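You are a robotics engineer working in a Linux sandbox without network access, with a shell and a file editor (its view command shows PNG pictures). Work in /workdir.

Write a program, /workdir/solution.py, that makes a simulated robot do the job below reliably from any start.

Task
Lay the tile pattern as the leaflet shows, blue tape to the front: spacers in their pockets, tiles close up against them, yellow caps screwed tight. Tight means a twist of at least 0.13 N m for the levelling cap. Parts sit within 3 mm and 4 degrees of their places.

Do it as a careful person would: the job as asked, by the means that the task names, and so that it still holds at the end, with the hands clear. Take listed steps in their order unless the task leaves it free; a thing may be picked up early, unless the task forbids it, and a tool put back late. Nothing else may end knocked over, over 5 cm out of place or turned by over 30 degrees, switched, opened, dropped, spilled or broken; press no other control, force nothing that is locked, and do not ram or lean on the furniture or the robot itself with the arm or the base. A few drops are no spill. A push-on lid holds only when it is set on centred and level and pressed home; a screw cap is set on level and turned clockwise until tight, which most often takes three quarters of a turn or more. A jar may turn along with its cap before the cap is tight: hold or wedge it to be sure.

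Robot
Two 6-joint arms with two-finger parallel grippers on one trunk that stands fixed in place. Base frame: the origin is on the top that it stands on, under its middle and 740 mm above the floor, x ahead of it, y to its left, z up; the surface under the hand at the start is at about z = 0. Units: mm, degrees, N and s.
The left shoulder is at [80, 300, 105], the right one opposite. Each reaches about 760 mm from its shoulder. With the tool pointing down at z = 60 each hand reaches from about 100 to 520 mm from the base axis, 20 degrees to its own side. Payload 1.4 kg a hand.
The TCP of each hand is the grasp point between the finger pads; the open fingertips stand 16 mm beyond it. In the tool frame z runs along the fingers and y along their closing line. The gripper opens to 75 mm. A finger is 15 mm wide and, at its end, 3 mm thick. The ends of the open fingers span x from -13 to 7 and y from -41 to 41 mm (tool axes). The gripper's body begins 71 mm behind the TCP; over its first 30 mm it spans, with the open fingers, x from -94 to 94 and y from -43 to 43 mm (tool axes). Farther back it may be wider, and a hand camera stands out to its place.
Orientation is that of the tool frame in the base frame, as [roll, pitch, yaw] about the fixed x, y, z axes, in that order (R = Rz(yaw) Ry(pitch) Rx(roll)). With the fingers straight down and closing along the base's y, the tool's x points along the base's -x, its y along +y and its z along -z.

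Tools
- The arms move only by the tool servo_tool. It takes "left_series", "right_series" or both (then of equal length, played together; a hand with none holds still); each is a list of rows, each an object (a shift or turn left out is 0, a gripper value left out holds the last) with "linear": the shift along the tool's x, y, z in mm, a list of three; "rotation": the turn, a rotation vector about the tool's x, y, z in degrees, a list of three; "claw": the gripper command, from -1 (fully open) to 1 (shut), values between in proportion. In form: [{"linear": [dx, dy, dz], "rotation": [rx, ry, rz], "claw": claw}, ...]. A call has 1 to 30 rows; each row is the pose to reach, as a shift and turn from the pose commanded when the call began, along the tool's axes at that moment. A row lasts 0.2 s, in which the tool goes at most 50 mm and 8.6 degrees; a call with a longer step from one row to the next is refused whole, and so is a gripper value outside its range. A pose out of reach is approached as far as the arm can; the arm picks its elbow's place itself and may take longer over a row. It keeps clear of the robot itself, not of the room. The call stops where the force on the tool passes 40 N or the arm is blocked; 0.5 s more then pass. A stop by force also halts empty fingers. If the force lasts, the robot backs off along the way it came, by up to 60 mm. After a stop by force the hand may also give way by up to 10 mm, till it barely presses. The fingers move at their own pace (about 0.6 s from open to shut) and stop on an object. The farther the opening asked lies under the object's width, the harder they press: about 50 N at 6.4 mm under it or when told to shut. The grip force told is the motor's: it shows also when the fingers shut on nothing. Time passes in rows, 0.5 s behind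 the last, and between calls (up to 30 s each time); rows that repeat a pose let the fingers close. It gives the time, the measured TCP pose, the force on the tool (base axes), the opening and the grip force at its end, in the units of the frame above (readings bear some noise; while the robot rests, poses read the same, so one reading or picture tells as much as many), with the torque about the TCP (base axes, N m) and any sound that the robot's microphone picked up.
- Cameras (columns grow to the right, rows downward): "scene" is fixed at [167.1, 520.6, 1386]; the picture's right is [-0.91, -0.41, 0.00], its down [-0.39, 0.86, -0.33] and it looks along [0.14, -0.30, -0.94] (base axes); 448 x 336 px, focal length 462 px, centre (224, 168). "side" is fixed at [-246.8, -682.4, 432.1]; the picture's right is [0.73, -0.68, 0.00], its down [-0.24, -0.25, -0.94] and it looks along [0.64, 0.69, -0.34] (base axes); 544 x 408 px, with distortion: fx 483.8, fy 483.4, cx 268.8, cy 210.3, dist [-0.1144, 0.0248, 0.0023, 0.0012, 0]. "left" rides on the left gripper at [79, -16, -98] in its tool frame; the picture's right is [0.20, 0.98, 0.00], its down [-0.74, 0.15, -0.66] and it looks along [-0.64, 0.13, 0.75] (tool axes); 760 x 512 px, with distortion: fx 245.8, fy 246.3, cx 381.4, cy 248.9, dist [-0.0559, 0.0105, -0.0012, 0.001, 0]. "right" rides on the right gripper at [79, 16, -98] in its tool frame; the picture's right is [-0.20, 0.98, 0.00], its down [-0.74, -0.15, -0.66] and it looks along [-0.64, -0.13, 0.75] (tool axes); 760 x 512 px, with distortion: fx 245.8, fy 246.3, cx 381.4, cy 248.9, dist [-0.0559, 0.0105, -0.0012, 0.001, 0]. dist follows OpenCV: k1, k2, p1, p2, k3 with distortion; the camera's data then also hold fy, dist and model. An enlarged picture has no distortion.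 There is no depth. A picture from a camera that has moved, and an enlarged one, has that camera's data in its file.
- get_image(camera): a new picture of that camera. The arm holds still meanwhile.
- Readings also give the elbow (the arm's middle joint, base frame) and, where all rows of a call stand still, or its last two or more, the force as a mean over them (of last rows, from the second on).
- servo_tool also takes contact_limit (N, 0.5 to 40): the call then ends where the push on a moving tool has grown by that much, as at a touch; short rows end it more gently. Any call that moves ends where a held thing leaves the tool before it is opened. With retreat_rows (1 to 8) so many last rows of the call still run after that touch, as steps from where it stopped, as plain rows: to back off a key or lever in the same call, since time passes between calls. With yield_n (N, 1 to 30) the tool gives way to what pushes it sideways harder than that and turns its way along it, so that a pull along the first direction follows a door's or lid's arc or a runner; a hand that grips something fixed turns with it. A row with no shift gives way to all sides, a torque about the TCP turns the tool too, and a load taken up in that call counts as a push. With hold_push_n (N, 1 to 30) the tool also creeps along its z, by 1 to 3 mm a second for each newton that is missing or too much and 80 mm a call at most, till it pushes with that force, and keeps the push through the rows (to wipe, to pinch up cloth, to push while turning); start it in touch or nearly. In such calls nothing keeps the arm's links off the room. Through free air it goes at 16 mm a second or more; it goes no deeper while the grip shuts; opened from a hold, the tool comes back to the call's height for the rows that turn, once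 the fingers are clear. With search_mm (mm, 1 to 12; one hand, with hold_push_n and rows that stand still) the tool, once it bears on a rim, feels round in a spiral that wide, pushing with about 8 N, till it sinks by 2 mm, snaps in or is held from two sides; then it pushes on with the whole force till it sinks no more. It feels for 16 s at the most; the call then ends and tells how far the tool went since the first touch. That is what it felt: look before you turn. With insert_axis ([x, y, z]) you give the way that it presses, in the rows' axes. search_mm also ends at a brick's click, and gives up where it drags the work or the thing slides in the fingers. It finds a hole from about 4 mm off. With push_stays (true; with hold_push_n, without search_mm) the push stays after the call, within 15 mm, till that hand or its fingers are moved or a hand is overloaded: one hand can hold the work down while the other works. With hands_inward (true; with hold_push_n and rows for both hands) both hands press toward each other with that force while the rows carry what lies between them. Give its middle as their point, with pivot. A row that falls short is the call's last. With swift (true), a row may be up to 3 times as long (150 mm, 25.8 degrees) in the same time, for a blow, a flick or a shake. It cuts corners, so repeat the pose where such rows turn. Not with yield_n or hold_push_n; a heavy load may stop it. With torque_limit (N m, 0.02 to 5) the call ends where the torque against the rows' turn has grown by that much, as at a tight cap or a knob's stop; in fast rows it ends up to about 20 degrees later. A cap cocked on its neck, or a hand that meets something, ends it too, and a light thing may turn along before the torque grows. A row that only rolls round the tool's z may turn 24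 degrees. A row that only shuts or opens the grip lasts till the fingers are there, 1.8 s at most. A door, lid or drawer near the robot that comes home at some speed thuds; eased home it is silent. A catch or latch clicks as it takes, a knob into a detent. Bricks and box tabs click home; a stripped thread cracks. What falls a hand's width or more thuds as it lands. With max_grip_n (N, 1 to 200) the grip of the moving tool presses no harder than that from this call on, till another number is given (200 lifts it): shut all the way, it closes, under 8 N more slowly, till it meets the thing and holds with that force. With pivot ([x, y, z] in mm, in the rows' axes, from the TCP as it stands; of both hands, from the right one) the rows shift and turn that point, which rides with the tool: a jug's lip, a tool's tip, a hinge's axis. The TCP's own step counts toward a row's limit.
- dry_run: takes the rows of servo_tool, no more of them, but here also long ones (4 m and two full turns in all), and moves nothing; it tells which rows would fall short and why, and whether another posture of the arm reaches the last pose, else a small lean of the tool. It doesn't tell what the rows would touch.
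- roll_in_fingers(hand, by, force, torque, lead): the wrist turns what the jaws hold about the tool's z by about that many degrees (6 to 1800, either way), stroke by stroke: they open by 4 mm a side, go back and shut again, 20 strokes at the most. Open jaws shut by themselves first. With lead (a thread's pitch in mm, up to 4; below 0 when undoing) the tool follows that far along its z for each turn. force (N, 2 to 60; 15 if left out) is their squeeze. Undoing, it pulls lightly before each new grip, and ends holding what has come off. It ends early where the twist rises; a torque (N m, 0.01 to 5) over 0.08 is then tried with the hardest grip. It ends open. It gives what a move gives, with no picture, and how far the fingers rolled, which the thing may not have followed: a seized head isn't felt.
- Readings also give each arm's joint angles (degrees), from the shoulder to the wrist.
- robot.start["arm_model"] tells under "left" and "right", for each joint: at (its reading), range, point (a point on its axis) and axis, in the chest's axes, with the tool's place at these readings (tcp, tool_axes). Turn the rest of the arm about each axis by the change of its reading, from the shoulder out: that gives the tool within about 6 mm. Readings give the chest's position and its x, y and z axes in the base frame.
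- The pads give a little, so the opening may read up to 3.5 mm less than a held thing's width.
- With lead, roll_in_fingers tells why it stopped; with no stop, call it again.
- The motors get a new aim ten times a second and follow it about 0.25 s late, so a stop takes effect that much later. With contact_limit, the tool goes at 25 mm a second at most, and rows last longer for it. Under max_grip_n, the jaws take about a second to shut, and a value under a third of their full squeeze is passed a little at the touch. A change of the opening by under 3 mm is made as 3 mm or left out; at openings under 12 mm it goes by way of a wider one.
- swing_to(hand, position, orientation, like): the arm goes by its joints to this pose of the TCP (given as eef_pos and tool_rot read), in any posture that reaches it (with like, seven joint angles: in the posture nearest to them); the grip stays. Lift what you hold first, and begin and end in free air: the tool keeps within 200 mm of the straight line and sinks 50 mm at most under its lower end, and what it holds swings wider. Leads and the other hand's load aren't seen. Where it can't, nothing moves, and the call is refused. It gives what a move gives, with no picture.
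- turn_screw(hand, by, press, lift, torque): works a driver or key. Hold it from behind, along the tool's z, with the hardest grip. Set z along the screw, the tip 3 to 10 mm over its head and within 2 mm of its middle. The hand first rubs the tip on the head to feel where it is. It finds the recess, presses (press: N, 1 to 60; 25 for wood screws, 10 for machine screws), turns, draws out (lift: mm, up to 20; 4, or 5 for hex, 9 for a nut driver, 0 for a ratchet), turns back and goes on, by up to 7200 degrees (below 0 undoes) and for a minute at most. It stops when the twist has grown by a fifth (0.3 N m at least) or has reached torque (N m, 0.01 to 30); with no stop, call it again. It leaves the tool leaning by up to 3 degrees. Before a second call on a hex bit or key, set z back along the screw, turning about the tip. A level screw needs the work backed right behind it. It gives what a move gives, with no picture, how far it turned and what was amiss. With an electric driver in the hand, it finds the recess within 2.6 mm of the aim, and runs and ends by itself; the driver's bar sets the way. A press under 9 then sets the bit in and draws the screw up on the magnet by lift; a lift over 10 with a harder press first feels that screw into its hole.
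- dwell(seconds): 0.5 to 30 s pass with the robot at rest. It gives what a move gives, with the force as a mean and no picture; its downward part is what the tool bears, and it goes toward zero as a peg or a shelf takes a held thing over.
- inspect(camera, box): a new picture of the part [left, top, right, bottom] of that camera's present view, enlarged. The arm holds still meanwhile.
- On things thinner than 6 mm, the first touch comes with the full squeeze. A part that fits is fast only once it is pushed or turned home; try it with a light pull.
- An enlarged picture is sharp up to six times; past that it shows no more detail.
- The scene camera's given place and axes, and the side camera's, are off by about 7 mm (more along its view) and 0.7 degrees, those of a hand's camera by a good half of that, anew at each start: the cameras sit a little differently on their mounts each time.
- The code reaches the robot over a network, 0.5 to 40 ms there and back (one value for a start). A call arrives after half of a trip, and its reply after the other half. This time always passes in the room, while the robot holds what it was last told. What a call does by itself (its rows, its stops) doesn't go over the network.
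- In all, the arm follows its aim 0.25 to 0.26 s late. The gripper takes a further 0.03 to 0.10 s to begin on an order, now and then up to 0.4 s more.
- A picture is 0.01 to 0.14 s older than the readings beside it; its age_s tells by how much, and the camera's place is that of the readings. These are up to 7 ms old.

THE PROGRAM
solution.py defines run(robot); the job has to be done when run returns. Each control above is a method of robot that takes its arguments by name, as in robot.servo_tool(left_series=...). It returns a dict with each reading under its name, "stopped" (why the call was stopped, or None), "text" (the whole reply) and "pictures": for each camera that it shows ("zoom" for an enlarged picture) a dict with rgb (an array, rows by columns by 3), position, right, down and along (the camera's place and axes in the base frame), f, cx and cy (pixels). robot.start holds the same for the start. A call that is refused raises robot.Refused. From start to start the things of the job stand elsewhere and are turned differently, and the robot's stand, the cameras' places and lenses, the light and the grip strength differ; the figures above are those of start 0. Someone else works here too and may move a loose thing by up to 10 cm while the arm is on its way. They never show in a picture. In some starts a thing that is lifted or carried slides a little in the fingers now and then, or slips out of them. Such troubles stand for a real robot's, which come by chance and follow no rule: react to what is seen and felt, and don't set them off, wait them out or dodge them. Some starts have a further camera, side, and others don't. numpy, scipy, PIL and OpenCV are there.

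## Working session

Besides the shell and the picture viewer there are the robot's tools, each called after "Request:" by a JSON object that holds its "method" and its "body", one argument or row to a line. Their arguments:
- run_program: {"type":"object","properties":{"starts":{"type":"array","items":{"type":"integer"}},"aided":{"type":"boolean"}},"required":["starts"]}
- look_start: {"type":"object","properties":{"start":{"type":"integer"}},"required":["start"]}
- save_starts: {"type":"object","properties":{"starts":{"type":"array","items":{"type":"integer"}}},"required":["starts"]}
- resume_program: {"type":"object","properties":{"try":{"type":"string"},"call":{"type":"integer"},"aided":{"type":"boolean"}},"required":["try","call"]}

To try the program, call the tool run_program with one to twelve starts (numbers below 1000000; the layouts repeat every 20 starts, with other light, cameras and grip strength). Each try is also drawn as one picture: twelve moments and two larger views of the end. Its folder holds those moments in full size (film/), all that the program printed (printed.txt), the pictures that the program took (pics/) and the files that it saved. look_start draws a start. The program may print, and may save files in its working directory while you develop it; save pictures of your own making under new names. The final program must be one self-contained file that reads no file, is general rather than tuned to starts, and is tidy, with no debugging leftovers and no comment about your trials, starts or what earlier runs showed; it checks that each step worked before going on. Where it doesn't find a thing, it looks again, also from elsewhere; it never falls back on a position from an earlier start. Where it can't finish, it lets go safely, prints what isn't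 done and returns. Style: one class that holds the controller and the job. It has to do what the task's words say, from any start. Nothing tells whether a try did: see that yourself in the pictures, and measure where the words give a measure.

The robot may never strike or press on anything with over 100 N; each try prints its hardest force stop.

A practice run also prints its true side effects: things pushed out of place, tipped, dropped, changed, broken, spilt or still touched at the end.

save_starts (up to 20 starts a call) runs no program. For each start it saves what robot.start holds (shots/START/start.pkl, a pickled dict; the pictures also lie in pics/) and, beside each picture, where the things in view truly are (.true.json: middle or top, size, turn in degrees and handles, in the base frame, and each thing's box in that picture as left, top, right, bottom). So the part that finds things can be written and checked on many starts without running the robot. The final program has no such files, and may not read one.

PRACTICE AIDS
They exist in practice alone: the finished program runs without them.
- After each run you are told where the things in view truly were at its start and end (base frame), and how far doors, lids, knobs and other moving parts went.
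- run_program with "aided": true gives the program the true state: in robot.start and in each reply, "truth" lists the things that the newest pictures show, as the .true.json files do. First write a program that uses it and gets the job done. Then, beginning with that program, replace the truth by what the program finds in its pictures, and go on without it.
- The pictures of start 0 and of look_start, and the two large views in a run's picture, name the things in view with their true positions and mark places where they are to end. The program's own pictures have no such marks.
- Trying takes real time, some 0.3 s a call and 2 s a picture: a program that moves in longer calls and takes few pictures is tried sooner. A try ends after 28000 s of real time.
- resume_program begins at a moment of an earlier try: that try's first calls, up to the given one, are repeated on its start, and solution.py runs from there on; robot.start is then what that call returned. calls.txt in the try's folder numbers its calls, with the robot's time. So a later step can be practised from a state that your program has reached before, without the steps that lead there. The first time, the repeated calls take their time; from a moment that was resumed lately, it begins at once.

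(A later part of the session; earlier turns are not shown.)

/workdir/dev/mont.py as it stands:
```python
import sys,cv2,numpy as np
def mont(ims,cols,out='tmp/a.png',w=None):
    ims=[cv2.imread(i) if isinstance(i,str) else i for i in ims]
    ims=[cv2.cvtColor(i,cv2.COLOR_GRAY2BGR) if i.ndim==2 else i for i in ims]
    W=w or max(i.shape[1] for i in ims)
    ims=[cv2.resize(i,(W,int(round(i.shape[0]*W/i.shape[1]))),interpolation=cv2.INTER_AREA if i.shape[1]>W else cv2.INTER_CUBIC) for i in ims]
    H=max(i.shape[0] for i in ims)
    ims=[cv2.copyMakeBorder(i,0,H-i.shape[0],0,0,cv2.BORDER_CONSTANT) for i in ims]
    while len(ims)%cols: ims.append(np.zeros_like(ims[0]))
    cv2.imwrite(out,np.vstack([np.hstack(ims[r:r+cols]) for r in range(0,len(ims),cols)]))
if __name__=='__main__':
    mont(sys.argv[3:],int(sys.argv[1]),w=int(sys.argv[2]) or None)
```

```bash
cd /workdir && cat src/h_work.py dev/harness.py dev/e11.py dev/e7.py dev/build.sh dev/resume.sh
```

```text
    # Taking and setting down

    def take(self, arm, part, grip):
        """Grips a part after a close look at it."""
        kind = part.kind
        self.travel(arm, frame(z=HEIGHT[kind] - GRIP[kind].tips + 22) @ part.pose @ grip, opening=GRIP[kind].wide)
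        sort, view = sort_of(part), self.look_closely(arm, kind, part.pose, margin=16)
        if not self.sight_part([view], part, 14):
            self.forget(part)
            raise RuntimeError(f"the {kind} is not where it was")
        hues = glaze_hues(view, part.pose)
        part.hues = np.array([min(part.hues[0], hues[0]), max(part.hues[1], hues[1])])
        if sort_of(part) != sort:
            raise RuntimeError("the tile has another colour")
        self.aim(arm, part.pose @ grip, 2)
        self.set_fingers(arm, 0)
        if not -5 < self.opening(arm) - GRIP[kind].width < 3:
            self.forget(part)
            raise RuntimeError(f"the fingers missed the {kind}")
        in_hand = inv(self.hand(arm)) @ part.pose
        part.in_hand = frame(y=-apply(in_hand, [0, 0, GRIP[kind].tips])[1]) @ in_hand
        arm.held = part

    def sight_both(self, arm, place):
        """Sees the held part and the board; gives the hand's pose that has the part at the place."""
        part = arm.held
        part.pose = self.hand(arm) @ part.in_hand
        views = [self.look(arm), self.look_closely(arm, part.kind, part.pose, self.board @ place)]
        self.sight_board(views)
        self.sight_held(arm, views[1:])
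        return self.board @ place @ inv(part.in_hand)

    def lower(self, arm, place, top, bottom, allowed):
        """Taps the held part down from top to bottom over a place, till the hand gets within allowed of the bottom."""
        part, bias = arm.held, np.zeros(2)
        for attempt in range(12):
            goal = self.sight_both(arm, place) if attempt % 3 == 2 else self.board @ place @ inv(part.in_hand)
            self.move(arm, frame(*bias, top) @ goal, frame(*bias, top) @ goal, frame(*bias, bottom) @ goal, step=5)
            landed = (self.hand(arm) @ part.in_hand - self.board @ place)[:3, 3]
            if landed[2] < bottom + allowed:
                return
            bias = np.clip(bias - 0.5 * landed[:2], -3, 3)
            self.move(arm, frame(z=top - landed[2]) @ levelled(self.hand(arm) @ part.in_hand) @ inv(part.in_hand))
        raise RuntimeError(f"the {part.kind} does not go down")

    def set_down(self, arm, place, rise):
        """Lowers the held part from that height into a place on the board and lets go once it is down."""
        part = arm.held
        self.travel(arm, frame(z=rise + 5) @ self.board @ place @ inv(part.in_hand))
        self.aim(arm, frame(z=rise) @ self.sight_both(arm, place), 1.6)
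        if rise > 20:
            self.lower(arm, place, rise, rise - 11, 4.5)
        self.lower(arm, place, min(rise, 13), -4, 6.4)
        self.let_go(arm)

    def let_go(self, arm):
        """Opens the fingers, lifts them and looks where the part has stayed."""
        part, kind = arm.held, arm.held.kind
        part.pose = self.hand(arm) @ part.in_hand
        self.set_fingers(arm, GRIP[kind].loose)
        arm.held = part.in_hand = None
        self.move(arm, frame(z=HEIGHT[kind] - GRIP[kind].tips + 22) @ true_chain(arm, arm.goal[None])[0][0])
        self.check(arm, part)

    def check(self, arm, part):
        """Measures where a part lies on the board."""
        views = [self.look(arm), self.look_closely(arm, part.kind, part.pose)]
        self.sight_board(views, part)
        if not self.sight_part(views[1:], part, 6, tilt=3):
            self.forget(part)
            raise RuntimeError(f"the {part.kind} is not where it was set down")

    def offset(self, part, place):
        """A part's shift from a place, its turn from it and its tilt."""
        pose = inv(self.board @ place) @ part.pose
        return pose[:3, 3], wrap(yaw_of(pose), 360 / GRIP[part.kind].alike), tilt_of(pose)

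    def push_home(self, part, slot):
        """Pushes a tile of an outer row against its spacers with the shut fingers."""
        side = np.sign(slot.home[1, 3])
        for _ in range(4):
            shift, turn, _ = self.offset(part, slot.home)
            gap, slope = side * shift[1], side * np.radians(turn)
            if gap + 45 * abs(slope) < 1.1:
                return
            along = np.clip(1040 * slope / max(gap, 0.5), -34, 34)
            way = gap + slope * along + (0.2 if slot.home[0, 3] else 1.5)
            touch = self.board @ slot.home @ frame(shift[0] + along + np.clip(along, -5, 5), side * (28.6 + gap + slope * along), 1)
            start, near, end = (touch @ frame(y=side * y) for y in (5, 0.5, -way))
            costs = {hand: np.maximum(self.efforts(arm, part, start, 8, 0), self.efforts(arm, part, end, 0, 0)) + 20 * (arm is not self.active)
                     for hand, arm in self.arms.items()}
            hand = min(costs, key=lambda name: costs[name].min())
            if costs[hand].min() == np.inf:
                raise RuntimeError("the tile can't be pushed")
            arm, grip = self.arms[hand], grips_on("tile")[np.unravel_index(costs[hand].argmin(), costs[hand].shape)]
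            above = frame(z=26) @ start @ grip
            if arm is not self.active or norm(untwist(inv(above) @ self.hand(arm))[3:]) > 25:
                self.travel(arm, above, opening=0)
                self.check(arm, part)
                continue
            self.move(arm, above, opening=0)
            self.aim(arm, start @ grip, 1.2)
            self.move(arm, near @ grip, step=2.5)
            self.trim(arm)
            self.move(arm, end @ grip, step=2)
            self.move(arm, end @ frame(y=3 * side) @ grip, above)
            part.pose = self.board @ slot.home @ frame(shift[0], 0, 0, yaw_of(inv(self.board @ slot.home) @ part.pose) - turn)
            self.check(arm, part)

    # The job

    def bring(self, part, slot, route):
        """Carries a part along a route, and sees to it that it sits in its slot, if it has one."""
        self.take(route.arm, part, route.grip)
        self.set_down(route.arm, route.place, route.rise)
        if slot is None:
            return
        if part.kind == "tile" and slot.home[1, 3]:
            self.push_home(part, slot)
        shift, turn, tilt = self.offset(part, slot.home)
        if norm(shift[:2]) > 2.4 or shift[2] > 1.3 or abs(turn) > 3.2 or tilt > 3:
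            raise RuntimeError(f"the {part.kind} does not sit in its place")
        part.pose = self.board @ levelled(inv(self.board) @ part.pose, slot.home[2, 3])
        part.slot, slot.part = slot, part

    def recover(self):
        """Sets down what a hand still holds, and lifts the open hand."""
        for arm in self.arms.values():
            part = arm.held
            if part and abs(self.opening(arm) - GRIP[part.kind].width) > 5:
                part.pose, part.in_hand, arm.held = self.hand(arm) @ part.in_hand, None, None
                self.forget(part)
            elif part:
                turned = [place @ frame(yaw=turn) for place in self.resting_places(part) for turn in range(0, 360, 360 // GRIP[part.kind].alike)]
                costs = strain(arm, frame(z=10) @ self.board @ np.array(turned) @ inv(part.in_hand))
                self.set_down(arm, turned[costs.argmin()], 13)
            elif arm is self.active and self.opening(arm) < 70:
                self.set_fingers(arm, min(self.opening(arm) + 8, FULL_OPENING))

    def do_step(self, step):
        """Fills the slots of one of the leaflet's steps."""
        setbacks = 0
        while any(slot.part is None for slot in step):
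            try:
                self.take_stock()
                self.bring(*self.next_move(step))
            except RuntimeError:
                setbacks += 1
                if setbacks > 3:
                    raise
                self.recover()

    def prepare(self):
        """Calibrates both arms and finds the board and the parts."""
        for arm in self.arms.values():
            self.park(arm)
        self.find_board()
        for arm in self.arms.values():
            self.calibrate_arm(arm)
            for x, y in ((400, 270), (400, 420), (250, 420), (250, 270)):
                self.survey(arm, [x, self.board[1, 3] + y * SIDE[arm.name]])


# ---- development harness (not part of the final program)
import pickle, time, traceback
np.set_printoptions(precision=2, suppress=True, linewidth=200)
LOG = []; PICS = []
class Spy:
    def __init__(s, robot): s._r = robot; s.start = robot.start; s.Refused = robot.Refused; s.n = 0; s.last = None
    def __getattr__(s, name):
        f = getattr(s._r, name)
        def call(**k):
            r = f(**k); s.n += 1; s.last = r
            if name in ('get_image', 'inspect'): s.pic = (s.n, 'zoom' if name == 'inspect' else k['camera']); PICS.append(s.pic)
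            else:
                LOG.append(dict(kind='call', n=s.n, name=name, k=k, r={a: b for a, b in r.items() if a not in ('pictures', 'truth')}))
                if r['stopped']: print('   STOP', s.n, r['stopped'])
            return r
        return call
JOB = None
_make_view, _locate, _refine = make_view, locate, refine
def make_view(picture, pose, solids=()):
    v = _make_view(picture, pose, solids); v.tag = getattr(JOB.robot, 'pic', None) if JOB else None; return v
def locate(views, pieces, guess, offsets, grain, spread, blockers=(), **k):
    t = time.process_time(); f = _locate(views, pieces, guess, offsets, grain, spread, blockers, **k)
    names = [next((n for n, s in SHAPES.items() if s is p[0]), 'other') for p in pieces]
    LOG.append(dict(kind='fit', tags=[v.tag for v in views], pieces=list(zip(names, [p[1] for p in pieces])), guess=guess, fit=f and dict(vars(f)), grain=grain, spread=spread,
                    cpu=time.process_time() - t, by=traceback.extract_stack(limit=3)[-2].name, blockers=[b.astype(np.float32) for b in blockers]))
    return f
def armstate(a): return {k: (v.copy() if isinstance(v, np.ndarray) else v) for k, v in vars(a).items() if k in ('name', 'model', 'sag', 'drive', 'play', 'command', 'motors', 'camera')}
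import copy, base64
def f1(v): return ' '.join('%.1f' % x for x in np.ravel(v))
def snapshot(j):
    d = {k: v for k, v in vars(j).items() if k not in ('robot', 'reply')}
    for a in j.arms.values(): a.lens.image = None; a.lens.maps = {}
    return pickle.dumps(d)
SNAPS = {}
class Dev(TileSetter):
    def snap(s): SNAPS[s.robot.n] = snapshot(s)
    def look(s, arm, *a, **k):
        v = super().look(arm, *a, **k)
        LOG.append(dict(kind='view', tag=v.tag, pose=v.pose, arm=armstate(arm), opening=s.opening(arm), board=s.board, note=getattr(s, 'note', ''), held=arm.held and dict(kind=arm.held.kind, in_hand=arm.held.in_hand)))
        return v
    def follow(s, arm, path, **k):
        before = armstate(arm)
        try: super().follow(arm, path, **k)
        finally: LOG.append(dict(kind='follow', n=s.robot.n, before=before, after=armstate(arm), goal=np.array(path[-1]), k=k, rows=len(path), by=traceback.extract_stack(limit=3)[-3].name))
    def say(s, *a): print('[%d %.0fs]' % (s.robot.n, s.reply['t']), *a)
    def note_(s, *a): LOG.append(dict(kind='note', n=s.robot.n, t=s.reply['t'], text=' '.join(str(x) for x in a)))
    def aim(s, arm, target, within, **k):
        n = s.robot.n; super().aim(arm, target, within, **k); s.note_('  aim x%d' % (s.robot.n - n), f1(s.miss(arm, target)))
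    def lower(s, arm, place, *a):
        n = s.robot.n
        try: super().lower(arm, place, *a)
        finally: s.note_('  lower', a, 'calls', s.robot.n - n, f1(untwist(inv(s.board @ place) @ s.hand(arm) @ arm.held.in_hand)), 'F', f1(s.reply[arm.name + '_ft_force']))
    def take(s, arm, part, grip):
        before = part.pose; super().take(arm, part, grip); s.note_('  took; seen off', f1(untwist(inv(before) @ part.pose)), 'width %.1f' % s.opening(arm))
    def sight_both(s, arm, place):
        p = arm.held; a, b = p.in_hand, s.board; r = super().sight_both(arm, place); q = [e['fit']['quality'] for e in LOG if e['kind'] == 'fit' and e['fit']][-2:]
        s.note_('  sight q %.2f %.2f' % tuple(q), 'inhand', f1(untwist(inv(a) @ p.in_hand)), '| board', f1(untwist(inv(b) @ s.board)), '| off', f1(untwist(inv(s.board @ place) @ p.pose)), '| F', f1(s.reply[arm.name + '_ft_force'])); return r
    def check(s, arm, part):
        super().check(arm, part); q = [e['fit']['quality'] for e in LOG if e['kind'] == 'fit' and e['fit']][-2:]
        s.note_('  check q %.2f %.2f' % tuple(q), f1(untwist(inv(s.board) @ part.pose)))
    def bring(s, part, slot, route):
        s.note_('bring', sort_of(part), f1(part.pose[:2, 3]), route.arm.name, 'cost %.0f' % route.cost, 'lean %.0f' % tilt_of(route.grip @ DOWN), 'to', f1(route.place[:3, 3]), '' if slot else 'RELAY')
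        super().bring(part, slot, route)
        if slot: s.note_('  done', *[f1(x) for x in s.offset(part, slot.home)])
    def next_move(s, step): s.snap(); return super().next_move(step)
    def survey(s, arm, spot, turn=0):
        super().survey(arm, spot, turn); s.note_('survey', arm.name, f1(spot), turn, len(s.parts), 'missing', s.missing())
    def recover(s):
        import sys
        s.say('SETBACK', sys.exc_info()[1]); s.note_('SETBACK', sys.exc_info()[1]); super().recover()
def start_dev(robot, cls, snap=None, n=0):
    global JOB
    if snap:
        JOB = cls.__new__(cls); vars(JOB).update(pickle.loads(base64.b64decode(snap))); JOB.robot = Spy(robot); JOB.robot.n = n; JOB.reply = robot.start
    else: JOB = cls(Spy(robot))
    JOB.robot.pic = (0, 'scene'); return JOB
def save_log():
    pickle.dump(dict(log=LOG, pics=PICS, start={k: v for k, v in JOB.robot.start.items() if k != 'pictures'}, board=JOB.board, snaps=SNAPS,
                     arms={h: {k: v for k, v in vars(a).items() if k != 'lens'} for h, a in JOB.arms.items()}, parts=JOB.parts), open('log.pkl', 'wb'))
    open('notes.txt', 'w').write(''.join('[%d %.0fs] %s\n' % (e['n'], e['t'], e['text']) for e in LOG if e['kind'] == 'note'))
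def run(robot):
    j=start_dev(robot,Dev,SNAP,SNAPN); a=j.arms['right']; N=j.note_
    def tail(): return ' | '.join(l for l in j.reply['text'].split('\n') if not l.startswith(('left','right','chest','t:')))
    def FT(): return 'F '+f1(j.reply['right_ft_force'])+' T %.2f %.2f %.2f'%tuple(j.reply['right_ft_torque'])+' w %.1f g %.0f'%(j.opening(a),j.reply['right_grip_force'])
    try:
        cap=a.held; j.let_go(a); spacer=[p for p in j.parts if p.slot][0]; home=levelled(inv(j.board)@spacer.pose,9)
        toward=bearing(cap.pose[:3,3]-a.foot); G=grips_on('cap')[0,0]
        def H(y,z): return frame(*(j.board@levelled(inv(j.board)@cap.pose))[:2,3],(j.board@home)[2,3]+z+2,toward+y)@G
        def path(ys,zs): return j.joints_for(a,[H(y,z) for y,z in zip(ys,zs)])
        def yaw(): return wrap(bearing(j.hand(a)[:3,1])-90-toward)
        j.travel(a,H(100,35))
        for stroke in range(12):
            ok=j.sight_part([j.look_closely(a,'cap',cap.pose)],cap,5,tilt=2) ; j.sight_board([j.look(a)],cap) if 0 else None
            z=(inv(j.board@home)@cap.pose)[2,3]; N('SEEN',ok,f1(untwist(inv(j.board@home)@cap.pose)))
            j.aim(a,H(100,z),2); j.set_fingers(a,0,max_grip_n=10)
            ys=np.r_[98,94,88,80,np.arange(68,-101,-12)]
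            try: j.follow(a,path(ys,z-1+(ys-100)*2.5/360),swift=True,torque_limit=0.15)
            except RuntimeError as e: N(e,'STOPPED at %.0f'%yaw(),FT(),tail()); 
            N(' end %.0f'%yaw(),f1(j.miss(a,H(yaw(),z))),FT(),tail())
            if j.reply['stopped'] and z<3.5: break
            j.set_fingers(a,38); ys=np.linspace(yaw(),100,11)[1:]; j.follow(a,path(ys,[z]*10),swift=True); N(' back',f1(j.miss(a,H(100,z))))
        for force in (10,20,200) if z<3.5 else ():
            j.set_fingers(a,38); ys=np.linspace(yaw(),60,11)[1:]; j.follow(a,path(ys,[z]*10),swift=True); N(' back',a.goal+a.play-a.motors,FT())
            ok=j.sight_part([j.look_closely(a,'cap',cap.pose)],cap,5,tilt=2); z=(inv(j.board@home)@cap.pose)[2,3]; N('SEEN',ok,f1(untwist(inv(j.board@home)@cap.pose)))
            j.set_fingers(a,0,max_grip_n=force)
            for y in (1.5,3,5,7,10,14,20,28,38,50,65):
                j.follow(a,path([60-y],[z-1])); N('RAMP',force,y,'%.1f'%(60-yaw()),FT(),tail())
        j.set_fingers(a,38); j.look_closely(a,'cap',cap.pose)
    except Exception: print(traceback.format_exc()[-700:])
    finally: save_log()
def run(robot):
    j=start_dev(robot,Dev)
    try:
        j.prepare(); j.say('prepared', j.missing())
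        for step in j.steps[:4]:
            j.do_step(step); j.say('step done')
        j.snap()
    except Exception: traceback.print_exc(file=__import__('sys').stdout)
    finally: save_log()
cd /workdir; cat src/[a-y]_*.py dev/harness.py "$@" > solution.py; python3 -m py_compile solution.py
# sh dev/resume.sh run call dev/eN.py : solution.py with the snapshot of that call embedded as SNAP, SNAPN
cd /workdir; python3 - "$1" "$2" <<'P'
import sys,pickle,base64
D=pickle.load(open(f'runs/{sys.argv[1]}/log.pkl','rb')); n=int(sys.argv[2]); print('snaps',sorted(D['snaps']))
open('tmp/snap.py','w').write('SNAP=%r\nSNAPN=%d\n'%(base64.b64encode(D['snaps'][n]).decode(),n))
P
sh dev/build.sh tmp/snap.py "$3"; ls -la solution.py
```

```bash
cd /workdir && cat dev/mock.py dev/lib.py dev/show.py dev/sv3.py && ls runs && tail -30 runs/013_start9/notes.txt
```

```text
# python3 dev/mock.py run call 'code' : runs code on a snapshot with an ideal robot and ideal vision (catches python errors)
import sys,pickle,base64,glob,os
os.chdir('/workdir')
src=''.join(open(f).read() for f in sorted(glob.glob('src/[a-y]_*.py')))+open('dev/harness.py').read()
exec(compile(src,'all','exec')); open('tmp/all.py','w').write(src)
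D=pickle.load(open(glob.glob(f'runs/{sys.argv[1]}')[0]+'/log.pkl','rb')); n=int(sys.argv[2]) or max(D['snaps'])
class Mock:
    class Refused(Exception): pass
    def __init__(s): s.start={}; s.t=0
    def bind(s,j):
        s.j=j; s.cmd={h:a.command.copy() for h,a in j.arms.items()}; s.q={h:a.motors.copy() for h,a in j.arms.items()}; s.w={h:75. for h in j.arms}; s.c=dict(s.w); s.sag={h:a.sag.copy() for h,a in j.arms.items()}; j.reply=s.rep()
    def rep(s,**k):
        r=dict(t=s.t,stopped=None,text='',pictures={})
        for h,a in s.j.arms.items():
            P=chain(a,s.q[h][None])[0][0]; q=np.zeros(7); q[JOINTS]=s.q[h]
            r.update({h+'_eef_pos':P[:3,3],h+'_tool_rot':Rotation.from_matrix(P[:3,:3]).as_euler('xyz',degrees=True),h+'_joint angles':q.round(1),h+'_gripper_width':s.w[h],h+'_ft_force':np.zeros(3),h+'_ft_torque':np.zeros(3),h+'_grip_force':0})
        r.update(k); return r
    def servo_tool(s,**k):
        for h,a in s.j.arms.items():
            rows=k.get(h+'_series')
            if not rows: continue
            assert 1<=len(rows)<=30
            c0=s.cmd[h]; last=np.eye(4)
            for row in rows:
                T=twist(np.r_[row.get('linear',[0]*3),row.get('rotation',[0]*3)]); d=untwist(inv(last)@T); last=T
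                pace=3 if k.get('swift') else 1; assert norm(d[:3])<=50*pace and (norm(d[3:])<=8.6*pace or norm(d[3:5])<1e-6 and norm(d[3:])<=24),d
                s.cmd[h]=c0@T; q,room=solve(a,s.cmd[h][None],s.q[h]+s.sag[h],chain); q=q[0]-s.sag[h]
                s.q[h]=np.clip(s.q[h],q-FRICTION,q+FRICTION); s.t+=.2
                if 'claw' in row: s.c[h]=(1-row['claw'])*37.5
            tcp=s.j.hand(a)[:3,3]; near=[GRIP[p.kind].width-1.5 for p in sorted(s.j.parts,key=lambda p:-p.pose[2,3]) if p is a.held or norm(p.pose[:2,3]-tcp[:2])<14 and tcp[2]-p.pose[2,3]<HEIGHT[p.kind]+16]
            s.w[h]=max([s.c[h]]+near[:1])
        s.t+=.5; return s.rep()
    def pic(s): return dict(rgb=np.zeros((512,760,3)),f=246,cx=380,cy=256)
    def get_image(s,camera): return s.rep(pictures={camera:s.pic()})
    def inspect(s,camera,box): assert 0<=box[0]<box[2]<=760 and 0<=box[1]<box[3]<=512,box; return s.rep(pictures={'zoom':s.pic()})
    def dwell(s,seconds): s.t+=seconds; return s.rep()
    def roll_in_fingers(s,**k): s.t+=10; return s.rep(text='tight')
def _locate(views,pieces,guess,offsets,grain,spread,blockers=(),**k):
    assert np.asarray(offsets).shape[1]==6 and len(spread)==6
    return Record(pose=guess,offset=np.zeros(6),quality=.8,seen=100,doubt=np.ones(6)*.1,merit=3)
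def polish(views,pieces,fit,*a,**k): return fit
def glaze_hues(v,p): return np.array([1,-1.])
m=Mock(); j=start_dev(m,Dev,base64.b64encode(D['snaps'][n]),n); m.bind(j)
try: exec(sys.argv[3])
finally:
    if len(sys.argv)>4: print(''.join('[%d %.0fs] %s\n' % (e['n'], e['t'], e['text']) for e in LOG if e['kind'] == 'note' and sys.argv[4] in e['text']))
    print('end t %.0f calls %d cpu %.0f'%(m.t,j.robot.n,time.process_time()))
import sys,time,os,pickle,json,glob; sys.path.insert(0,'/workdir/dev')
exec(''.join(open(f'/workdir/src/{n}.py').read() for n in('a_head','b_shapes','c_vision','d_kin')))
from vlib import loadpic,mont
np.set_printoptions(precision=2,suppress=True,linewidth=200)
def overlay(view,items,s=1,crop=None):
    im=cv2.resize(np.clip(view.image[:,:,::-1],0,255).astype(np.uint8),None,fx=s,fy=s,interpolation=cv2.INTER_CUBIC)
    for (pieces,pose,*bl),col in zip(items,itertools.cycle([(255,0,255),(255,128,0),(0,0,255)])):
        m=outline(view,pieces,pose,4/s,bl[0] if bl else ())
        for u in project(view,apply(inv(view.pose)@pose,m.points))*s: im[int(u[1]),int(u[0])]=col
    return im
def shape_opt(groups,make,g0,gs,spread,reaches,verbose=True):
    """groups: list of Record(views=[(view,arg)], pose, blockers). make(g,arg)->shape"""
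    g=np.array(g0,float); gs=np.array(gs,float); free=np.nonzero(gs>0)[0]
    for G in groups: G.off=np.zeros(6)
    for reach in reaches:
        obs=[]
        for gi,G in enumerate(groups):
            pose=G.pose@twist(G.off)
            for v,arg in G.views:
                S=make(g,arg); m=outline(v,[(S,np.eye(4))],pose,4,getattr(G,'blockers',()))
                if len(m.points)<6: continue
                tc=inv(v.pose); eye=inv(tc@pose)[:3,3]
                def E(S): return np.r_[S.edges,flank_edges(S,eye)]
                e=E(S)[m.index]; t=norm(m.points-e[:,:3],axis=1)/norm(e[:,3:6]-e[:,:3],axis=1)
                loc=apply(tc@pose,m.points); px=project(v,loc); w=project(v,apply(tc@pose,m.points+.1*m.ways))-px; w/=norm(w,axis=1)[:,None]+1e-12; n=np.c_[w[:,1],-w[:,0]]
                win=np.maximum(reach*v.focal[0]/loc[:,2],2.); pl,stg=crossings(v,px,w,win,m.signs)
                vo=stg*np.exp(-.5*(pl/(win[:,None]*.6))**2); b=vo.argmax(1); r=np.arange(len(b)); d=pl[r,b]; wt=vo[r,b]
                Jp=np.stack([((project(v,apply(tc@G.pose@twist(G.off+.01*k),m.points))-px)*n).sum(1)/.01 for k in np.eye(6)],1)
                Jg=[]
                for k in free:
                    g2=g.copy(); g2[k]+=.01; e2=E(make(g2,arg))[m.index]; P=e2[:,:3]+t[:,None]*(e2[:,3:6]-e2[:,:3]); Jg.append(((project(v,apply(tc@pose,P))-px)*n).sum(1)/.01)
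                obs.append((gi,np.array(Jg).T,Jp,d,wt,m.index,d*loc[:,2]/v.focal[0]))
        N=len(free)+6*len(groups); H=np.zeros((N,N)); bb=np.zeros(N)
        for gi,Jg,Jp,d,wt,_,_ in obs:
            idx=np.r_[np.arange(len(free)),len(free)+6*gi+np.arange(6)]; J=np.c_[Jg,Jp]; H[np.ix_(idx,idx)]+=J.T@(J*wt[:,None]); bb[idx]+=J.T@(wt*d)
        pr=1/np.r_[gs[free],np.tile(spread,len(groups))]**2; x0=np.r_[(g-g0)[free],np.concatenate([G.off for G in groups])]
        dx=np.linalg.solve(H+np.diag(pr),bb-pr*x0); g[free]+=dx[:len(free)]
        for gi,G in enumerate(groups): G.off+=dx[len(free)+6*gi:][:6]
    if verbose: print('g',g,'q %.2f'%np.mean(np.concatenate([o[4] for o in obs])),'rms px %.2f'%np.sqrt(np.average(np.concatenate([o[3] for o in obs])**2,weights=np.concatenate([o[4] for o in obs]))),'\n sd',np.sqrt(np.diag(inv(H+np.diag(pr))))[:len(free)])
    return g,obs
class Run:
    def __init__(s,d):
        s.d=d if os.path.isdir(d) else glob.glob(f'/workdir/runs/{d}')[0]; s.D=pickle.load(open(s.d+'/log.pkl','rb')); s.log=s.D['log']
        s.views={e['tag']:e for e in s.log if e['kind']=='view'}; s.fits=[e for e in s.log if e['kind']=='fit']
        fs=sorted(glob.glob(s.d+'/pics/*.png'),key=lambda f:int(os.path.basename(f).split('_')[0])); tags=s.D.get('pics') or list(s.views); s.files=dict(zip(tags[::-1],fs[::-1]))
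    def file(s,tag): return s.files[tag]
    def view(s,tag):
        if isinstance(tag,int): tag=[t for t in s.views if t[0]==tag][0]
        e=s.views[tag]; v=make_view(loadpic(s.file(tag)),e['pose'],posed(gripper_solids(e['opening']),inv(e['arm']['camera']))); v.e=e; return v
    def arm(s,h): return Record(**s.D['arms'][h])
    def draw(s,e,i=0,sc=1):
        v=s.view(e['tags'][i]); P=[(SHAPES[n] if n!='other' else finger_shape(v.e['opening']),T) for n,T in e['pieces']]
        if e['pieces'][0][0]=='other': v.solids=[]
        im=overlay(v,[(P,e['fit']['pose'] if e['fit'] else e['guess'],e['blockers'])],sc)
        cv2.putText(im,'%d %s q%.2f'%(e['tags'][i][0],e['by'],e['fit']['quality'] if e['fit'] else -1),(5,20),0,.6,(255,0,0),2); return im
    def fitline(s,e):
        f=e['fit']; return '%s %s %s '%([t[0] for t in e['tags']],e['by'],e['pieces'][0][0])+('q%.2f n%d off %s cpu %.1f'%(f['quality'],f['seen'],f['offset'],e['cpu']) if f else 'None')
# python3 dev/show.py run n0 n1 [by-filter] [cols] : draws fits whose last picture is in calls n0..n1
import sys; sys.path.insert(0,'/workdir/dev')
from lib import *
r=Run(sys.argv[1]); n0,n1=int(sys.argv[2]),int(sys.argv[3]); by=sys.argv[4] if len(sys.argv)>4 else ''
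ims=[]
for e in r.fits:
    if n0<=e['tags'][-1][0]<=n1 and (not by or any(b in e['by'] for b in by.split(','))):
        print(r.fitline(e))
        for i in range(len(e['tags'])): ims.append(r.draw(e,i))
cols=int(sys.argv[5]) if len(sys.argv)>5 else 2
mont(ims[:12],cols,w=760 if cols<3 else 600)
import sys; sys.path.insert(0,'/workdir/dev')
from lib import *
r=Run(sys.argv[1]); ims=[]
ns=[e['n'] for e in r.log if e['kind']=='note' and e['text'].startswith('survey')]
for n in ([int(x) for x in sys.argv[2:]] or ns):
    v=r.view(n); F=parts_in(v,v.e['board'][2,3]-12)
    print(n,[(sort_of(p)[:3]+('' if p.sure else '?'),*p.pose[:3,3].round().astype(int).tolist(),round(float(p.clarity),1)) for p in F])
    im=overlay(v,[(alone(p.kind),p.pose) for p in F]); cv2.putText(im,str(n),(5,20),0,.6,(255,0,0),2); ims.append(im)
mont(ims[-6:],3,w=640)
002_start12
003_start1
004_start0
005_start0
005_start22
006_start0
006_start14
006_start2
006_start5
006_start6
006_start7
007_start0
008_start1
008_start11
008_start13
008_start15
008_start3
008_start5
008_start7
008_start9
009_start5
010_start5
011_start5
012_start11
012_start3
012_start5
012_start9
013_start11
013_start3
013_start5
013_start9
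014_start11
015_start0
015_start11
015_start5
016_start11
016_start5
017_start5
018_start5
[110 193s]   sight q 0.75 0.62 inhand 0.2 0.0 -0.1 -0.0 -0.1 -0.1 | board 0.2 0.1 -0.0 -0.1 0.0 -0.2 | off -0.1 0.3 0.5 0.0 0.2 0.2 | F -0.5 0.9 4.6
[114 196s]   check q 0.69 0.78 51.9 -26.7 -3.4 -0.0 -0.0 0.0
[114 196s]   done -0.1 0.3 0.0 0.0 0.0
[114 196s] bring spacer 381.4 -434.0 right cost 0 lean 0 to 52.0 27.0 -4.0 
[117 204s]   aim x1 0.4 -0.6 0.2 -0.0 -0.1 0.2
[118 205s]   took; seen off 0.9 0.5 -1.8 -0.2 0.2 0.3 width 6.4
[121 212s]   sight q 0.78 0.60 inhand 0.3 0.3 0.3 -0.3 -0.0 0.1 | board 0.6 1.3 -0.0 0.3 0.0 -0.1 | off 0.7 -0.8 13.8 -0.6 -0.0 -0.1 | F -0.5 0.1 0.6
[125 219s]   aim x4 0.2 -0.0 0.1 -0.1 -0.0 -0.0
[128 220s]   sight q 0.76 0.65 inhand 0.1 -0.0 -0.1 -0.0 -0.1 -0.1 | board -0.4 -0.4 -0.2 -0.1 -0.1 0.0 | off -0.0 0.1 0.5 0.0 0.2 -0.1 | F 1.9 0.6 2.2
[132 223s]   check q 0.62 0.77 51.6 27.2 -3.0 0.1 -0.0 0.1
[132 223s]   done -0.4 0.2 0.0 0.1 0.0
[132 223s] bring cream 412.8 331.9 left cost 7 lean 4 to 0.0 0.0 0.0 
[136 235s]   aim x1 -0.4 0.5 0.4 -0.1 0.3 0.1
[137 237s]   took; seen off -0.7 -1.1 -0.9 -0.3 -0.0 -0.1 width 49.3
[141 245s]   sight q 0.78 0.65 inhand -0.2 0.1 -0.2 0.2 -0.0 0.0 | board -2.9 -0.0 1.4 0.2 0.0 0.4 | off 3.2 -1.4 41.1 -0.6 0.2 -0.7 | F 3.9 -4.9 0.6
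[145 252s]   aim x4 -0.0 0.1 -0.2 -0.2 -0.1 0.1
[148 254s]   sight q 0.68 0.64 inhand -0.0 0.0 -0.0 0.1 0.0 -0.0 | board -0.6 -0.2 0.2 -0.0 0.2 -0.1 | off 0.5 0.5 -0.1 0.2 -0.1 0.0 | F 1.8 -2.4 1.9
[152 258s]   check q 0.62 0.78 0.4 0.4 -0.1 0.2 -0.0 -0.0
[152 258s]   done 0.4 0.4 0.0 -0.0 0.0
[152 258s] bring green 206.7 -321.3 right cost 6 lean 4 to -104.0 0.0 0.0 
[156 272s]   aim x1 0.3 -0.2 0.1 -0.2 0.0 -0.3
[157 273s]   took; seen off 1.3 -0.5 -1.0 0.1 1.1 -0.3 width 49.3
[161 281s]   sight q 0.81 0.57 inhand 1.2 -0.2 -0.1 0.4 0.1 -0.1 | board -0.8 0.2 0.8 -0.2 0.0 0.3 | off 1.3 -0.3 44.5 0.3 0.1 -0.1 | F 1.0 1.9 0.0
[165 288s]   aim x4 -0.3 0.8 2.4 -0.1 0.2 -0.1
[168 291s]   sight q 0.66 0.58 inhand -0.1 0.0 -0.1 -0.0 0.1 -0.0 | board 0.4 -0.1 -0.0 0.0 -0.1 -0.1 | off -0.4 1.0 0.6 -0.3 0.5 -0.4 | F -0.8 0.6 0.2
[172 294s]   check q 0.59 0.73 -104.3 1.0 -0.5 0.1 0.2 -0.5
[172 294s]   done -0.3 1.0 0.0 -0.5 0.0
[172 294s] SETBACK no tile can be brought to its place
[173 297s] SETBACK no tile can be brought to its place
[174 298s] SETBACK no tile can be brought to its place
```

```bash
cd /workdir && python3 dev/mock.py 013_start9 172 '
print("board",f1(untwist(j.board)))
for p in j.parts:
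    if p.kind=="tile": print(sort_of(p),f1(p.pose[:3,3]),"%.0f"%yaw_of(p.pose),bool(p.slot),"%.1f"%p.clarity)
slot=j.steps[1][2]
for p in j.parts:
    if sort_of(p)=="red" and not p.slot:
        print("RED",f1(p.pose[:2,3]),"take",[ "%.0f"%j.efforts(a,p,p.pose,0,75).min() for a in j.arms.values()])
print("slot",f1((j.board@slot.place)[:3,3]),["%.0f"%j.efforts(a,p,j.board@slot.place,slot.rise,56).min() for a in j.arms.values()])
p=[p for p in j.parts if sort_of(p)=="red" and not p.slot][0]
for pl in j.resting_places(p):
    print(f1(pl[:2,3]),"%.0f"%yaw_of(pl),f1((j.board@pl)[:2,3]),["%.0f"%j.efforts(a,p,j.board@pl,13,56).min() for a in j.arms.values()],["%.0f"%j.efforts(a,p,j.board@pl,0,75).min() for a in j.arms.values()])
'
```

```text
board 312.5 -55.5 28.6 0.0 0.3 -88.8
green 412.9 200.0 24.3 91 False 3.9
cream 312.9 -55.9 28.6 -89 True 2.9
cream 356.3 175.8 36.2 90 False 2.8
red 309.1 200.4 26.6 91 False 3.7
red 203.7 329.2 27.7 90 False 3.3
red 308.7 330.2 24.2 91 False 3.5
green 204.1 197.3 25.1 90 False 3.1
cream 252.9 183.1 32.2 90 False 2.5
cream 416.1 -324.2 20.0 90 False 3.7
green 311.2 48.8 28.9 -89 True 3.4
cream 311.1 -321.1 23.0 90 False 2.8
RED 309.1 200.4 take ['inf', 'inf']
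RED 203.7 329.2 take ['0', 'inf']
RED 308.7 330.2 take ['0', 'inf']
slot 314.7 -159.5 28.2 ['inf', '0']
-45.0 -80.0 -20 231.5 -12.2 ['0', '4'] ['10', '18']
-45.0 -80.0 0 231.5 -12.2 ['0', '0'] ['inf', 'inf']
-45.0 -80.0 20 231.5 -12.2 ['0', '0'] ['inf', 'inf']
-90.0 -80.0 -20 230.6 32.8 ['0', '0'] ['0', '0']
-90.0 -80.0 0 230.6 32.8 ['0', '0'] ['4', '0']
0.0 -80.0 0 232.5 -57.2 ['0', '0'] ['0', '0']
45.0 -80.0 -20 233.5 -102.2 ['0', '0'] ['inf', 'inf']
45.0 -80.0 0 233.5 -102.2 ['2', '0'] ['inf', 'inf']
45.0 -80.0 20 233.5 -102.2 ['4', '0'] ['18', '10']
-45.0 80.0 -20 391.5 -8.8 ['0', '2'] ['inf', 'inf']
-45.0 80.0 0 391.5 -8.8 ['2', '0'] ['inf', 'inf']
-45.0 80.0 20 391.5 -8.8 ['2', '0'] ['12', '10']
-90.0 80.0 0 390.5 36.2 ['0', '4'] ['4', '3']
-90.0 80.0 20 390.5 36.2 ['0', '4'] ['0', '2']
90.0 -80.0 0 234.4 -147.2 ['4', '0'] ['4', '4']
90.0 -80.0 20 234.4 -147.2 ['4', '0'] ['4', '0']
0.0 80.0 0 392.5 -53.8 ['6', '0'] ['4', '0']
108.0 -55.0 90 259.8 -164.7 ['11', '0'] ['19', '10']
45.0 80.0 -20 393.4 -98.8 ['inf', '0'] ['20', '10']
45.0 80.0 0 393.4 -98.8 ['10', '0'] ['inf', 'inf']
45.0 80.0 20 393.4 -98.8 ['8', '0'] ['inf', 'inf']
108.0 0.0 90 314.8 -163.5 ['inf', '0'] ['inf', '10']
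90.0 80.0 -20 394.4 -143.8 ['inf', '0'] ['inf', '0']
90.0 80.0 0 394.4 -143.8 ['inf', '0'] ['inf', '3']
108.0 55.0 90 369.8 -162.3 ['inf', '0'] ['inf', '10']
end t 0 calls 172 cpu 1
```

```bash
cd /workdir && ls shots/3 shots/3/pics && python3 - <<'P'
import json,glob
T=json.load(open(glob.glob('shots/3/pics/*scene*.true.json')[0]))
print(json.dumps(T)[:1500])
P
```

```text
shots/3:
pics
start.pkl

shots/3/pics:
000_left.json
000_left.png
000_left.true.json
000_right.json
000_right.png
000_right.true.json
000_scene.json
000_scene.png
000_scene.true.json
000_side.json
000_side.png
000_side.true.json
{"time_s": 0.0, "things": [{"name": "backer board", "centre": [357.0, 119.0, 23.0], "size": [336.0, 230.0, 22.0], "yaw": -89.0, "tilt": 0, "foot_top_z": [12.0, 34.0], "box": [174, 112, 256, 209]}, {"name": "glazed tile", "centre": [352.0, 504.0, 23.0], "size": [100.0, 50.0, 9.0], "yaw": -89.0, "tilt": 0, "foot_top_z": [18.0, 27.0], "box": [180, 263, 201, 297]}, {"name": "glazed tile", "centre": [249.0, 373.0, 23.0], "size": [100.0, 50.0, 9.0], "yaw": -89.0, "tilt": 0, "foot_top_z": [18.0, 27.0], "box": [220, 231, 239, 263]}, {"name": "glazed tile", "centre": [359.0, -136.0, 23.0], "size": [100.0, 50.0, 9.0], "yaw": -89.0, "tilt": 0, "foot_top_z": [18.0, 27.0], "box": [218, 79, 238, 109]}, {"name": "glazed tile", "centre": [459.0, 375.0, 23.0], "size": [100.0, 50.0, 9.0], "yaw": -89.0, "tilt": 0, "foot_top_z": [18.0, 27.0], "box": [157, 230, 176, 250]}, {"name": "glazed tile", "centre": [464.0, -135.0, 23.0], "size": [100.0, 50.0, 9.0], "yaw": -89.0, "tilt": 0, "foot_top_z": [18.0, 27.0], "box": [189, 74, 208, 104]}, {"name": "glazed tile", "centre": [247.0, 503.0, 23.0], "size": [100.0, 50.0, 9.0], "yaw": -89.0, "tilt": 0, "foot_top_z": [18.0, 27.0], "box": [212, 270, 232, 303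]}, {"name": "glazed tile", "centre": [254.0, -137.0, 23.0], "size": [100.0, 50.0, 9.0], "yaw": -89.0, "tilt": 0, "foot_top_z": [18.0, 27.0], "box": [248, 85, 267, 115]}, {"name": "glazed tile", "centre": [354.0, 374.0, 23.0], "size": [100.0, 50.0, 9.0], "yaw": -89.0, "tilt": 0, "foot_top_z": [18.0, 27.0
```

```bash
cd /workdir && python3 dev/sv3.py 013_start9 && cat dev/vlib.py
```

```text
22 [('gre', 413, 199, 25, 3.3), ('cre', 412, 329, 26, 3.0), ('cre', 356, 176, 36, 2.8), ('cre?', 357, 339, 24, 2.7), ('red?', 355, 301, 38, 2.4), ('cre?', 357, 226, 24, 2.2)]
24 [('gre', 414, 198, 23, 3.6), ('cre', 411, 331, 27, 2.9), ('cre?', 355, 313, 39, 2.8), ('cre?', 357, 338, 22, 2.7), ('gre?', 413, 181, 24, 2.4)]
26 [('red', 309, 200, 27, 3.7), ('red', 204, 329, 28, 3.3), ('cre', 309, 330, 27, 3.1), ('cre?', 253, 348, 32, 2.3), ('red?', 332, 226, 30, 2.2)]
28 [('gre', 204, 197, 26, 3.4), ('red', 309, 198, 26, 3.2), ('cre', 307, 327, 27, 3.2), ('gre', 412, 199, 28, 3.0), ('cre', 253, 183, 32, 2.5)]
48 [('cre', 418, -322, 23, 3.1), ('cap', 368, -494, 18, 2.7), ('cap', 433, -478, 17, 2.6), ('cap', 434, -479, 16, 2.5), ('spa', 353, -416, 18, 2.5), ('spa', 431, -415, 19, 2.2), ('cap?', 254, -474, 17, 2.6), ('spa?', 274, -415, 19, 2.3), ('cre?', 363, -304, 28, 2.3)]
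50 [('spa', 348, -420, 17, 2.9), ('cap', 363, -498, 17, 2.8), ('cap', 428, -483, 16, 2.7), ('spa', 427, -421, 17, 2.5)]
52 [('cap', 186, -480, 18, 3.0), ('cre', 413, -326, 19, 2.9), ('spa', 187, -418, 18, 2.8), ('cap', 247, -476, 18, 2.7), ('spa', 266, -419, 18, 2.6), ('spa', 344, -420, 17, 2.4), ('cap', 425, -483, 16, 2.4), ('cap', 428, -483, 13, 2.4), ('cap?', 360, -498, 17, 2.1)]
54 [('gre', 207, -321, 24, 3.4), ('cre', 311, -321, 23, 2.8), ('cap', 192, -478, 19, 2.7), ('spa', 192, -415, 19, 2.7), ('cap', 253, -474, 19, 2.6), ('spa', 271, -415, 19, 2.3), ('spa', 351, -416, 17, 2.2)]
57 [('red', 309, 330, 24, 3.5), ('gre', 417, 201, 22, 3.4), ('cre', 413, 332, 26, 2.9), ('red?', 311, 200, 23, 3.6), ('cre?', 357, 334, 31, 2.4), ('cre?', 361, 182, 27, 2.3)]
79 [('cre', 416, -324, 20, 3.7), ('cap', 365, -497, 17, 2.7), ('cap', 430, -481, 17, 2.6), ('spa', 381, -434, 18, 2.5), ('cre?', 506, -233, 8, 2.5)]
import sys; sys.path.insert(0,'/workdir/dev')
from xlib import *
from mont import mont
import json,glob,os
np.set_printoptions(precision=2,suppress=True,linewidth=200)
def loadpic(f):
    p=json.load(open(f[:-4]+'.json')); p={k:(np.array(v) if isinstance(v,list) else v) for k,v in p.items()}
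    p['rgb']=cv2.imread(f)[:,:,::-1].copy(); p['file']=f; return p
def camT(p):
    T=np.eye(4); T[:3,:3]=Rot.from_matrix(np.c_[p['right'],p['down'],p['along']]).as_matrix(); T[:3,3]=p['position']; return T
def pj(p,Xc):
    z=np.maximum(Xc[...,2],1e-3); x=Xc[...,0]/z; y=Xc[...,1]/z
    if 'dist' in p:
        k1,k2,p1,p2,k3=p['dist']; r2=np.minimum(x*x+y*y,6); g=1+k1*r2+k2*r2*r2
        x,y=x*g+2*p1*x*y+p2*(r2+2*x*x),y*g+p1*(r2+2*y*y)+2*p2*x*y
    return np.stack([p['cx']+p['f']*x,p['cy']+p.get('fy',p['f'])*y],-1)
def ap(T,X): return np.asarray(X,float)@T[:3,:3].T+T[:3,3]
inv=np.linalg.inv
def frame(x=0,y=0,z=0,yaw=0):
    T=np.eye(4); T[:3,:3]=Rot.from_euler('z',yaw,degrees=True).as_matrix(); T[:3,3]=x,y,z; return T
def twist(v):
    T=np.eye(4); T[:3,:3]=Rot.from_rotvec(v[3:],degrees=True).as_matrix(); T[:3,3]=v[:3]; return T
def untwist(T): return np.r_[T[:3,3],Rot.from_matrix(T[:3,:3]).as_rotvec(degrees=True)]
def ortho(p,CO,ur,vr,res=1,z=0):
    U,V=np.meshgrid(np.arange(ur[0],ur[1],res),np.arange(vr[1],vr[0],-res))
    uv=pj(p,ap(CO,np.stack([U,V,U*0+z],-1))).astype(np.float32)-.5
    return cv2.remap(p['rgb'],uv[...,0],uv[...,1],cv2.INTER_LINEAR)
```

View /workdir/tmp/a.png

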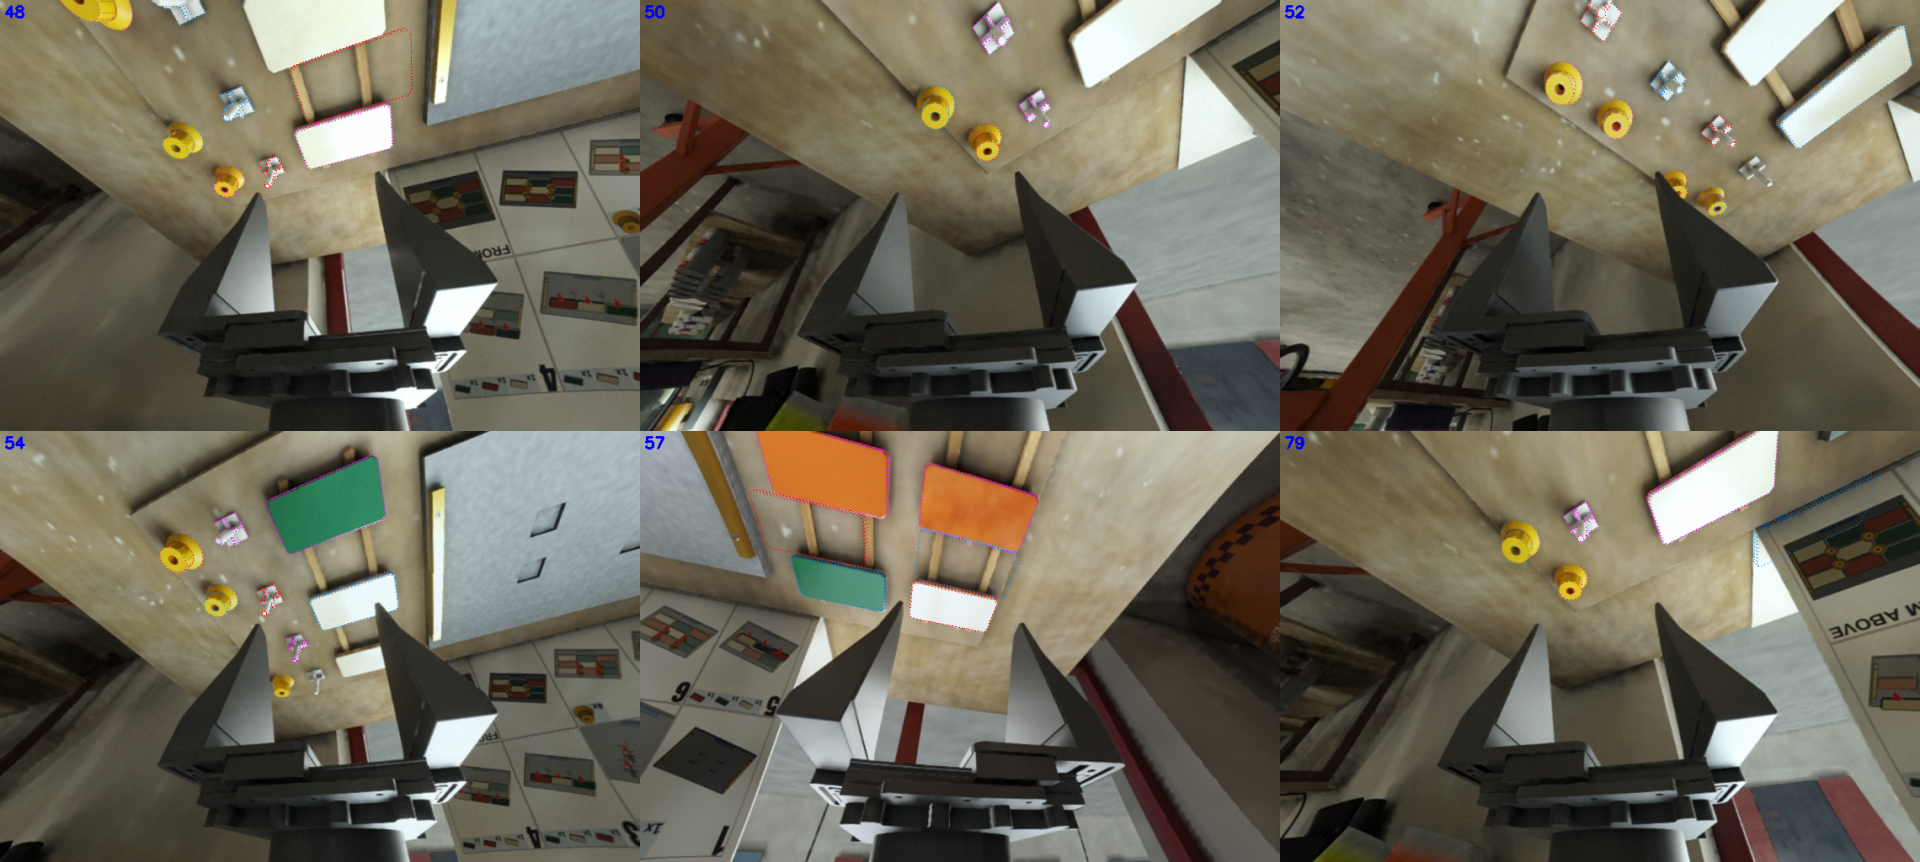

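```bash
cd /workdir && python3 - <<'P'
import json,glob,numpy as np
for s in range(20):
    T=json.load(open(f'shots/{s}/pics/000_scene.true.json'))['things']
    for f in glob.glob(f'shots/{s}/pics/*.true.json'):
        for t in json.load(open(f))['things']:
            if not any(u['name']==t['name'] and u['centre']==t['centre'] for u in T): T.append(t)
    b=[t for t in T if t['name']=='backer board'][0]; c=np.array(b['centre'][:2])
    def rel(n): 
        return ' '.join('%d,%d'%tuple(np.array(t['centre'][:2])-c) for t in sorted(T,key=lambda t:t['centre'][0]) if n in t['name'])
    print(s,c.astype(int),int(b['yaw']),'| sp',rel('spacer'),'| cap',rel('cap'),'| leaf',rel('leaf'))
print(set(t['name'] for t in T))
print([t for t in T if 'leaf' in t['name'] or 'rack' in t['name']])
P
```

```text
0 [370  40] -90 | sp -120,-350 -40,-350 40,-350 120,-350 | cap -120,-412 -42,-430 | leaf 
1 [344 -53] 85 | sp -108,-348 -14,-357 48,-344 146,-357 | cap -94,-419 -14,-419 | leaf 
2 [370  40] -90 | sp -120,-350 -40,-350 23,-333 120,-350 | cap -120,-412 -40,-412 | leaf 
3 [357 119] -89 | sp -117,-351 -27,-362 43,-349 136,-354 | cap -128,-425 -36,-412 | leaf 
4 [320  90] -90 | sp -104,-351 -40,-350 40,-350 136,-350 | cap -120,-412 -40,-412 | leaf 
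5 [370  40] -90 | sp -120,-350 -40,-350 40,-350 120,-350 | cap -135,-431 -40,-412 | leaf 
6 [370  40] -90 | sp -120,-350 -39,-336 28,-337 120,-350 | cap -120,-412 -40,-412 | leaf 
7 [370  40] -90 | sp -120,-350 -40,-350 40,-350 139,-355 | cap -120,-412 -57,-411 | leaf 
8 [320  90] -90 | sp -120,-350 -40,-350 40,-350 120,-350 | cap -120,-412 -59,-403 | leaf 
9 [320 -60] -90 | sp -120,-350 -40,-350 40,-350 120,-350 | cap -120,-412 -59,-408 | leaf 
10 [370 -10] -90 | sp -137,-359 -40,-350 40,-350 120,-350 | cap -120,-412 -49,-430 | leaf 
11 [296  46] -6 | sp -96,-306 -9,-314 81,-302 144,-306 | cap -96,-368 -16,-368 | leaf 
12 [298 108] -3 | sp -100,-383 -18,-368 62,-368 142,-368 | cap -98,-430 -18,-430 | leaf 
13 [289 -45] 10 | sp -89,-315 -9,-315 71,-315 165,-318 | cap -105,-384 -9,-377 | leaf 
14 [370  40] -90 | sp -120,-350 -40,-350 40,-350 120,-350 | cap -106,-430 -40,-412 | leaf 
15 [370  90] -90 | sp -104,-341 -40,-350 40,-350 120,-350 | cap -120,-412 -40,-412 | leaf 
16 [340  33] 96 | sp -90,-343 -10,-343 70,-343 170,-352 | cap -90,-405 -10,-405 | leaf 
17 [320 -60] -90 | sp -120,-350 -40,-350 40,-350 120,-350 | cap -127,-419 -40,-412 | leaf 
18 [370  40] -90 | sp -134,-338 -40,-350 40,-350 120,-350 | cap -125,-421 -40,-412 | leaf 
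19 [320  40] -90 | sp -120,-350 -40,-350 40,-350 120,-350 | cap -120,-412 -59,-417 | leaf 
{'backer board', 'levelling spacer', 'levelling cap', 'glazed tile'}
[]
```

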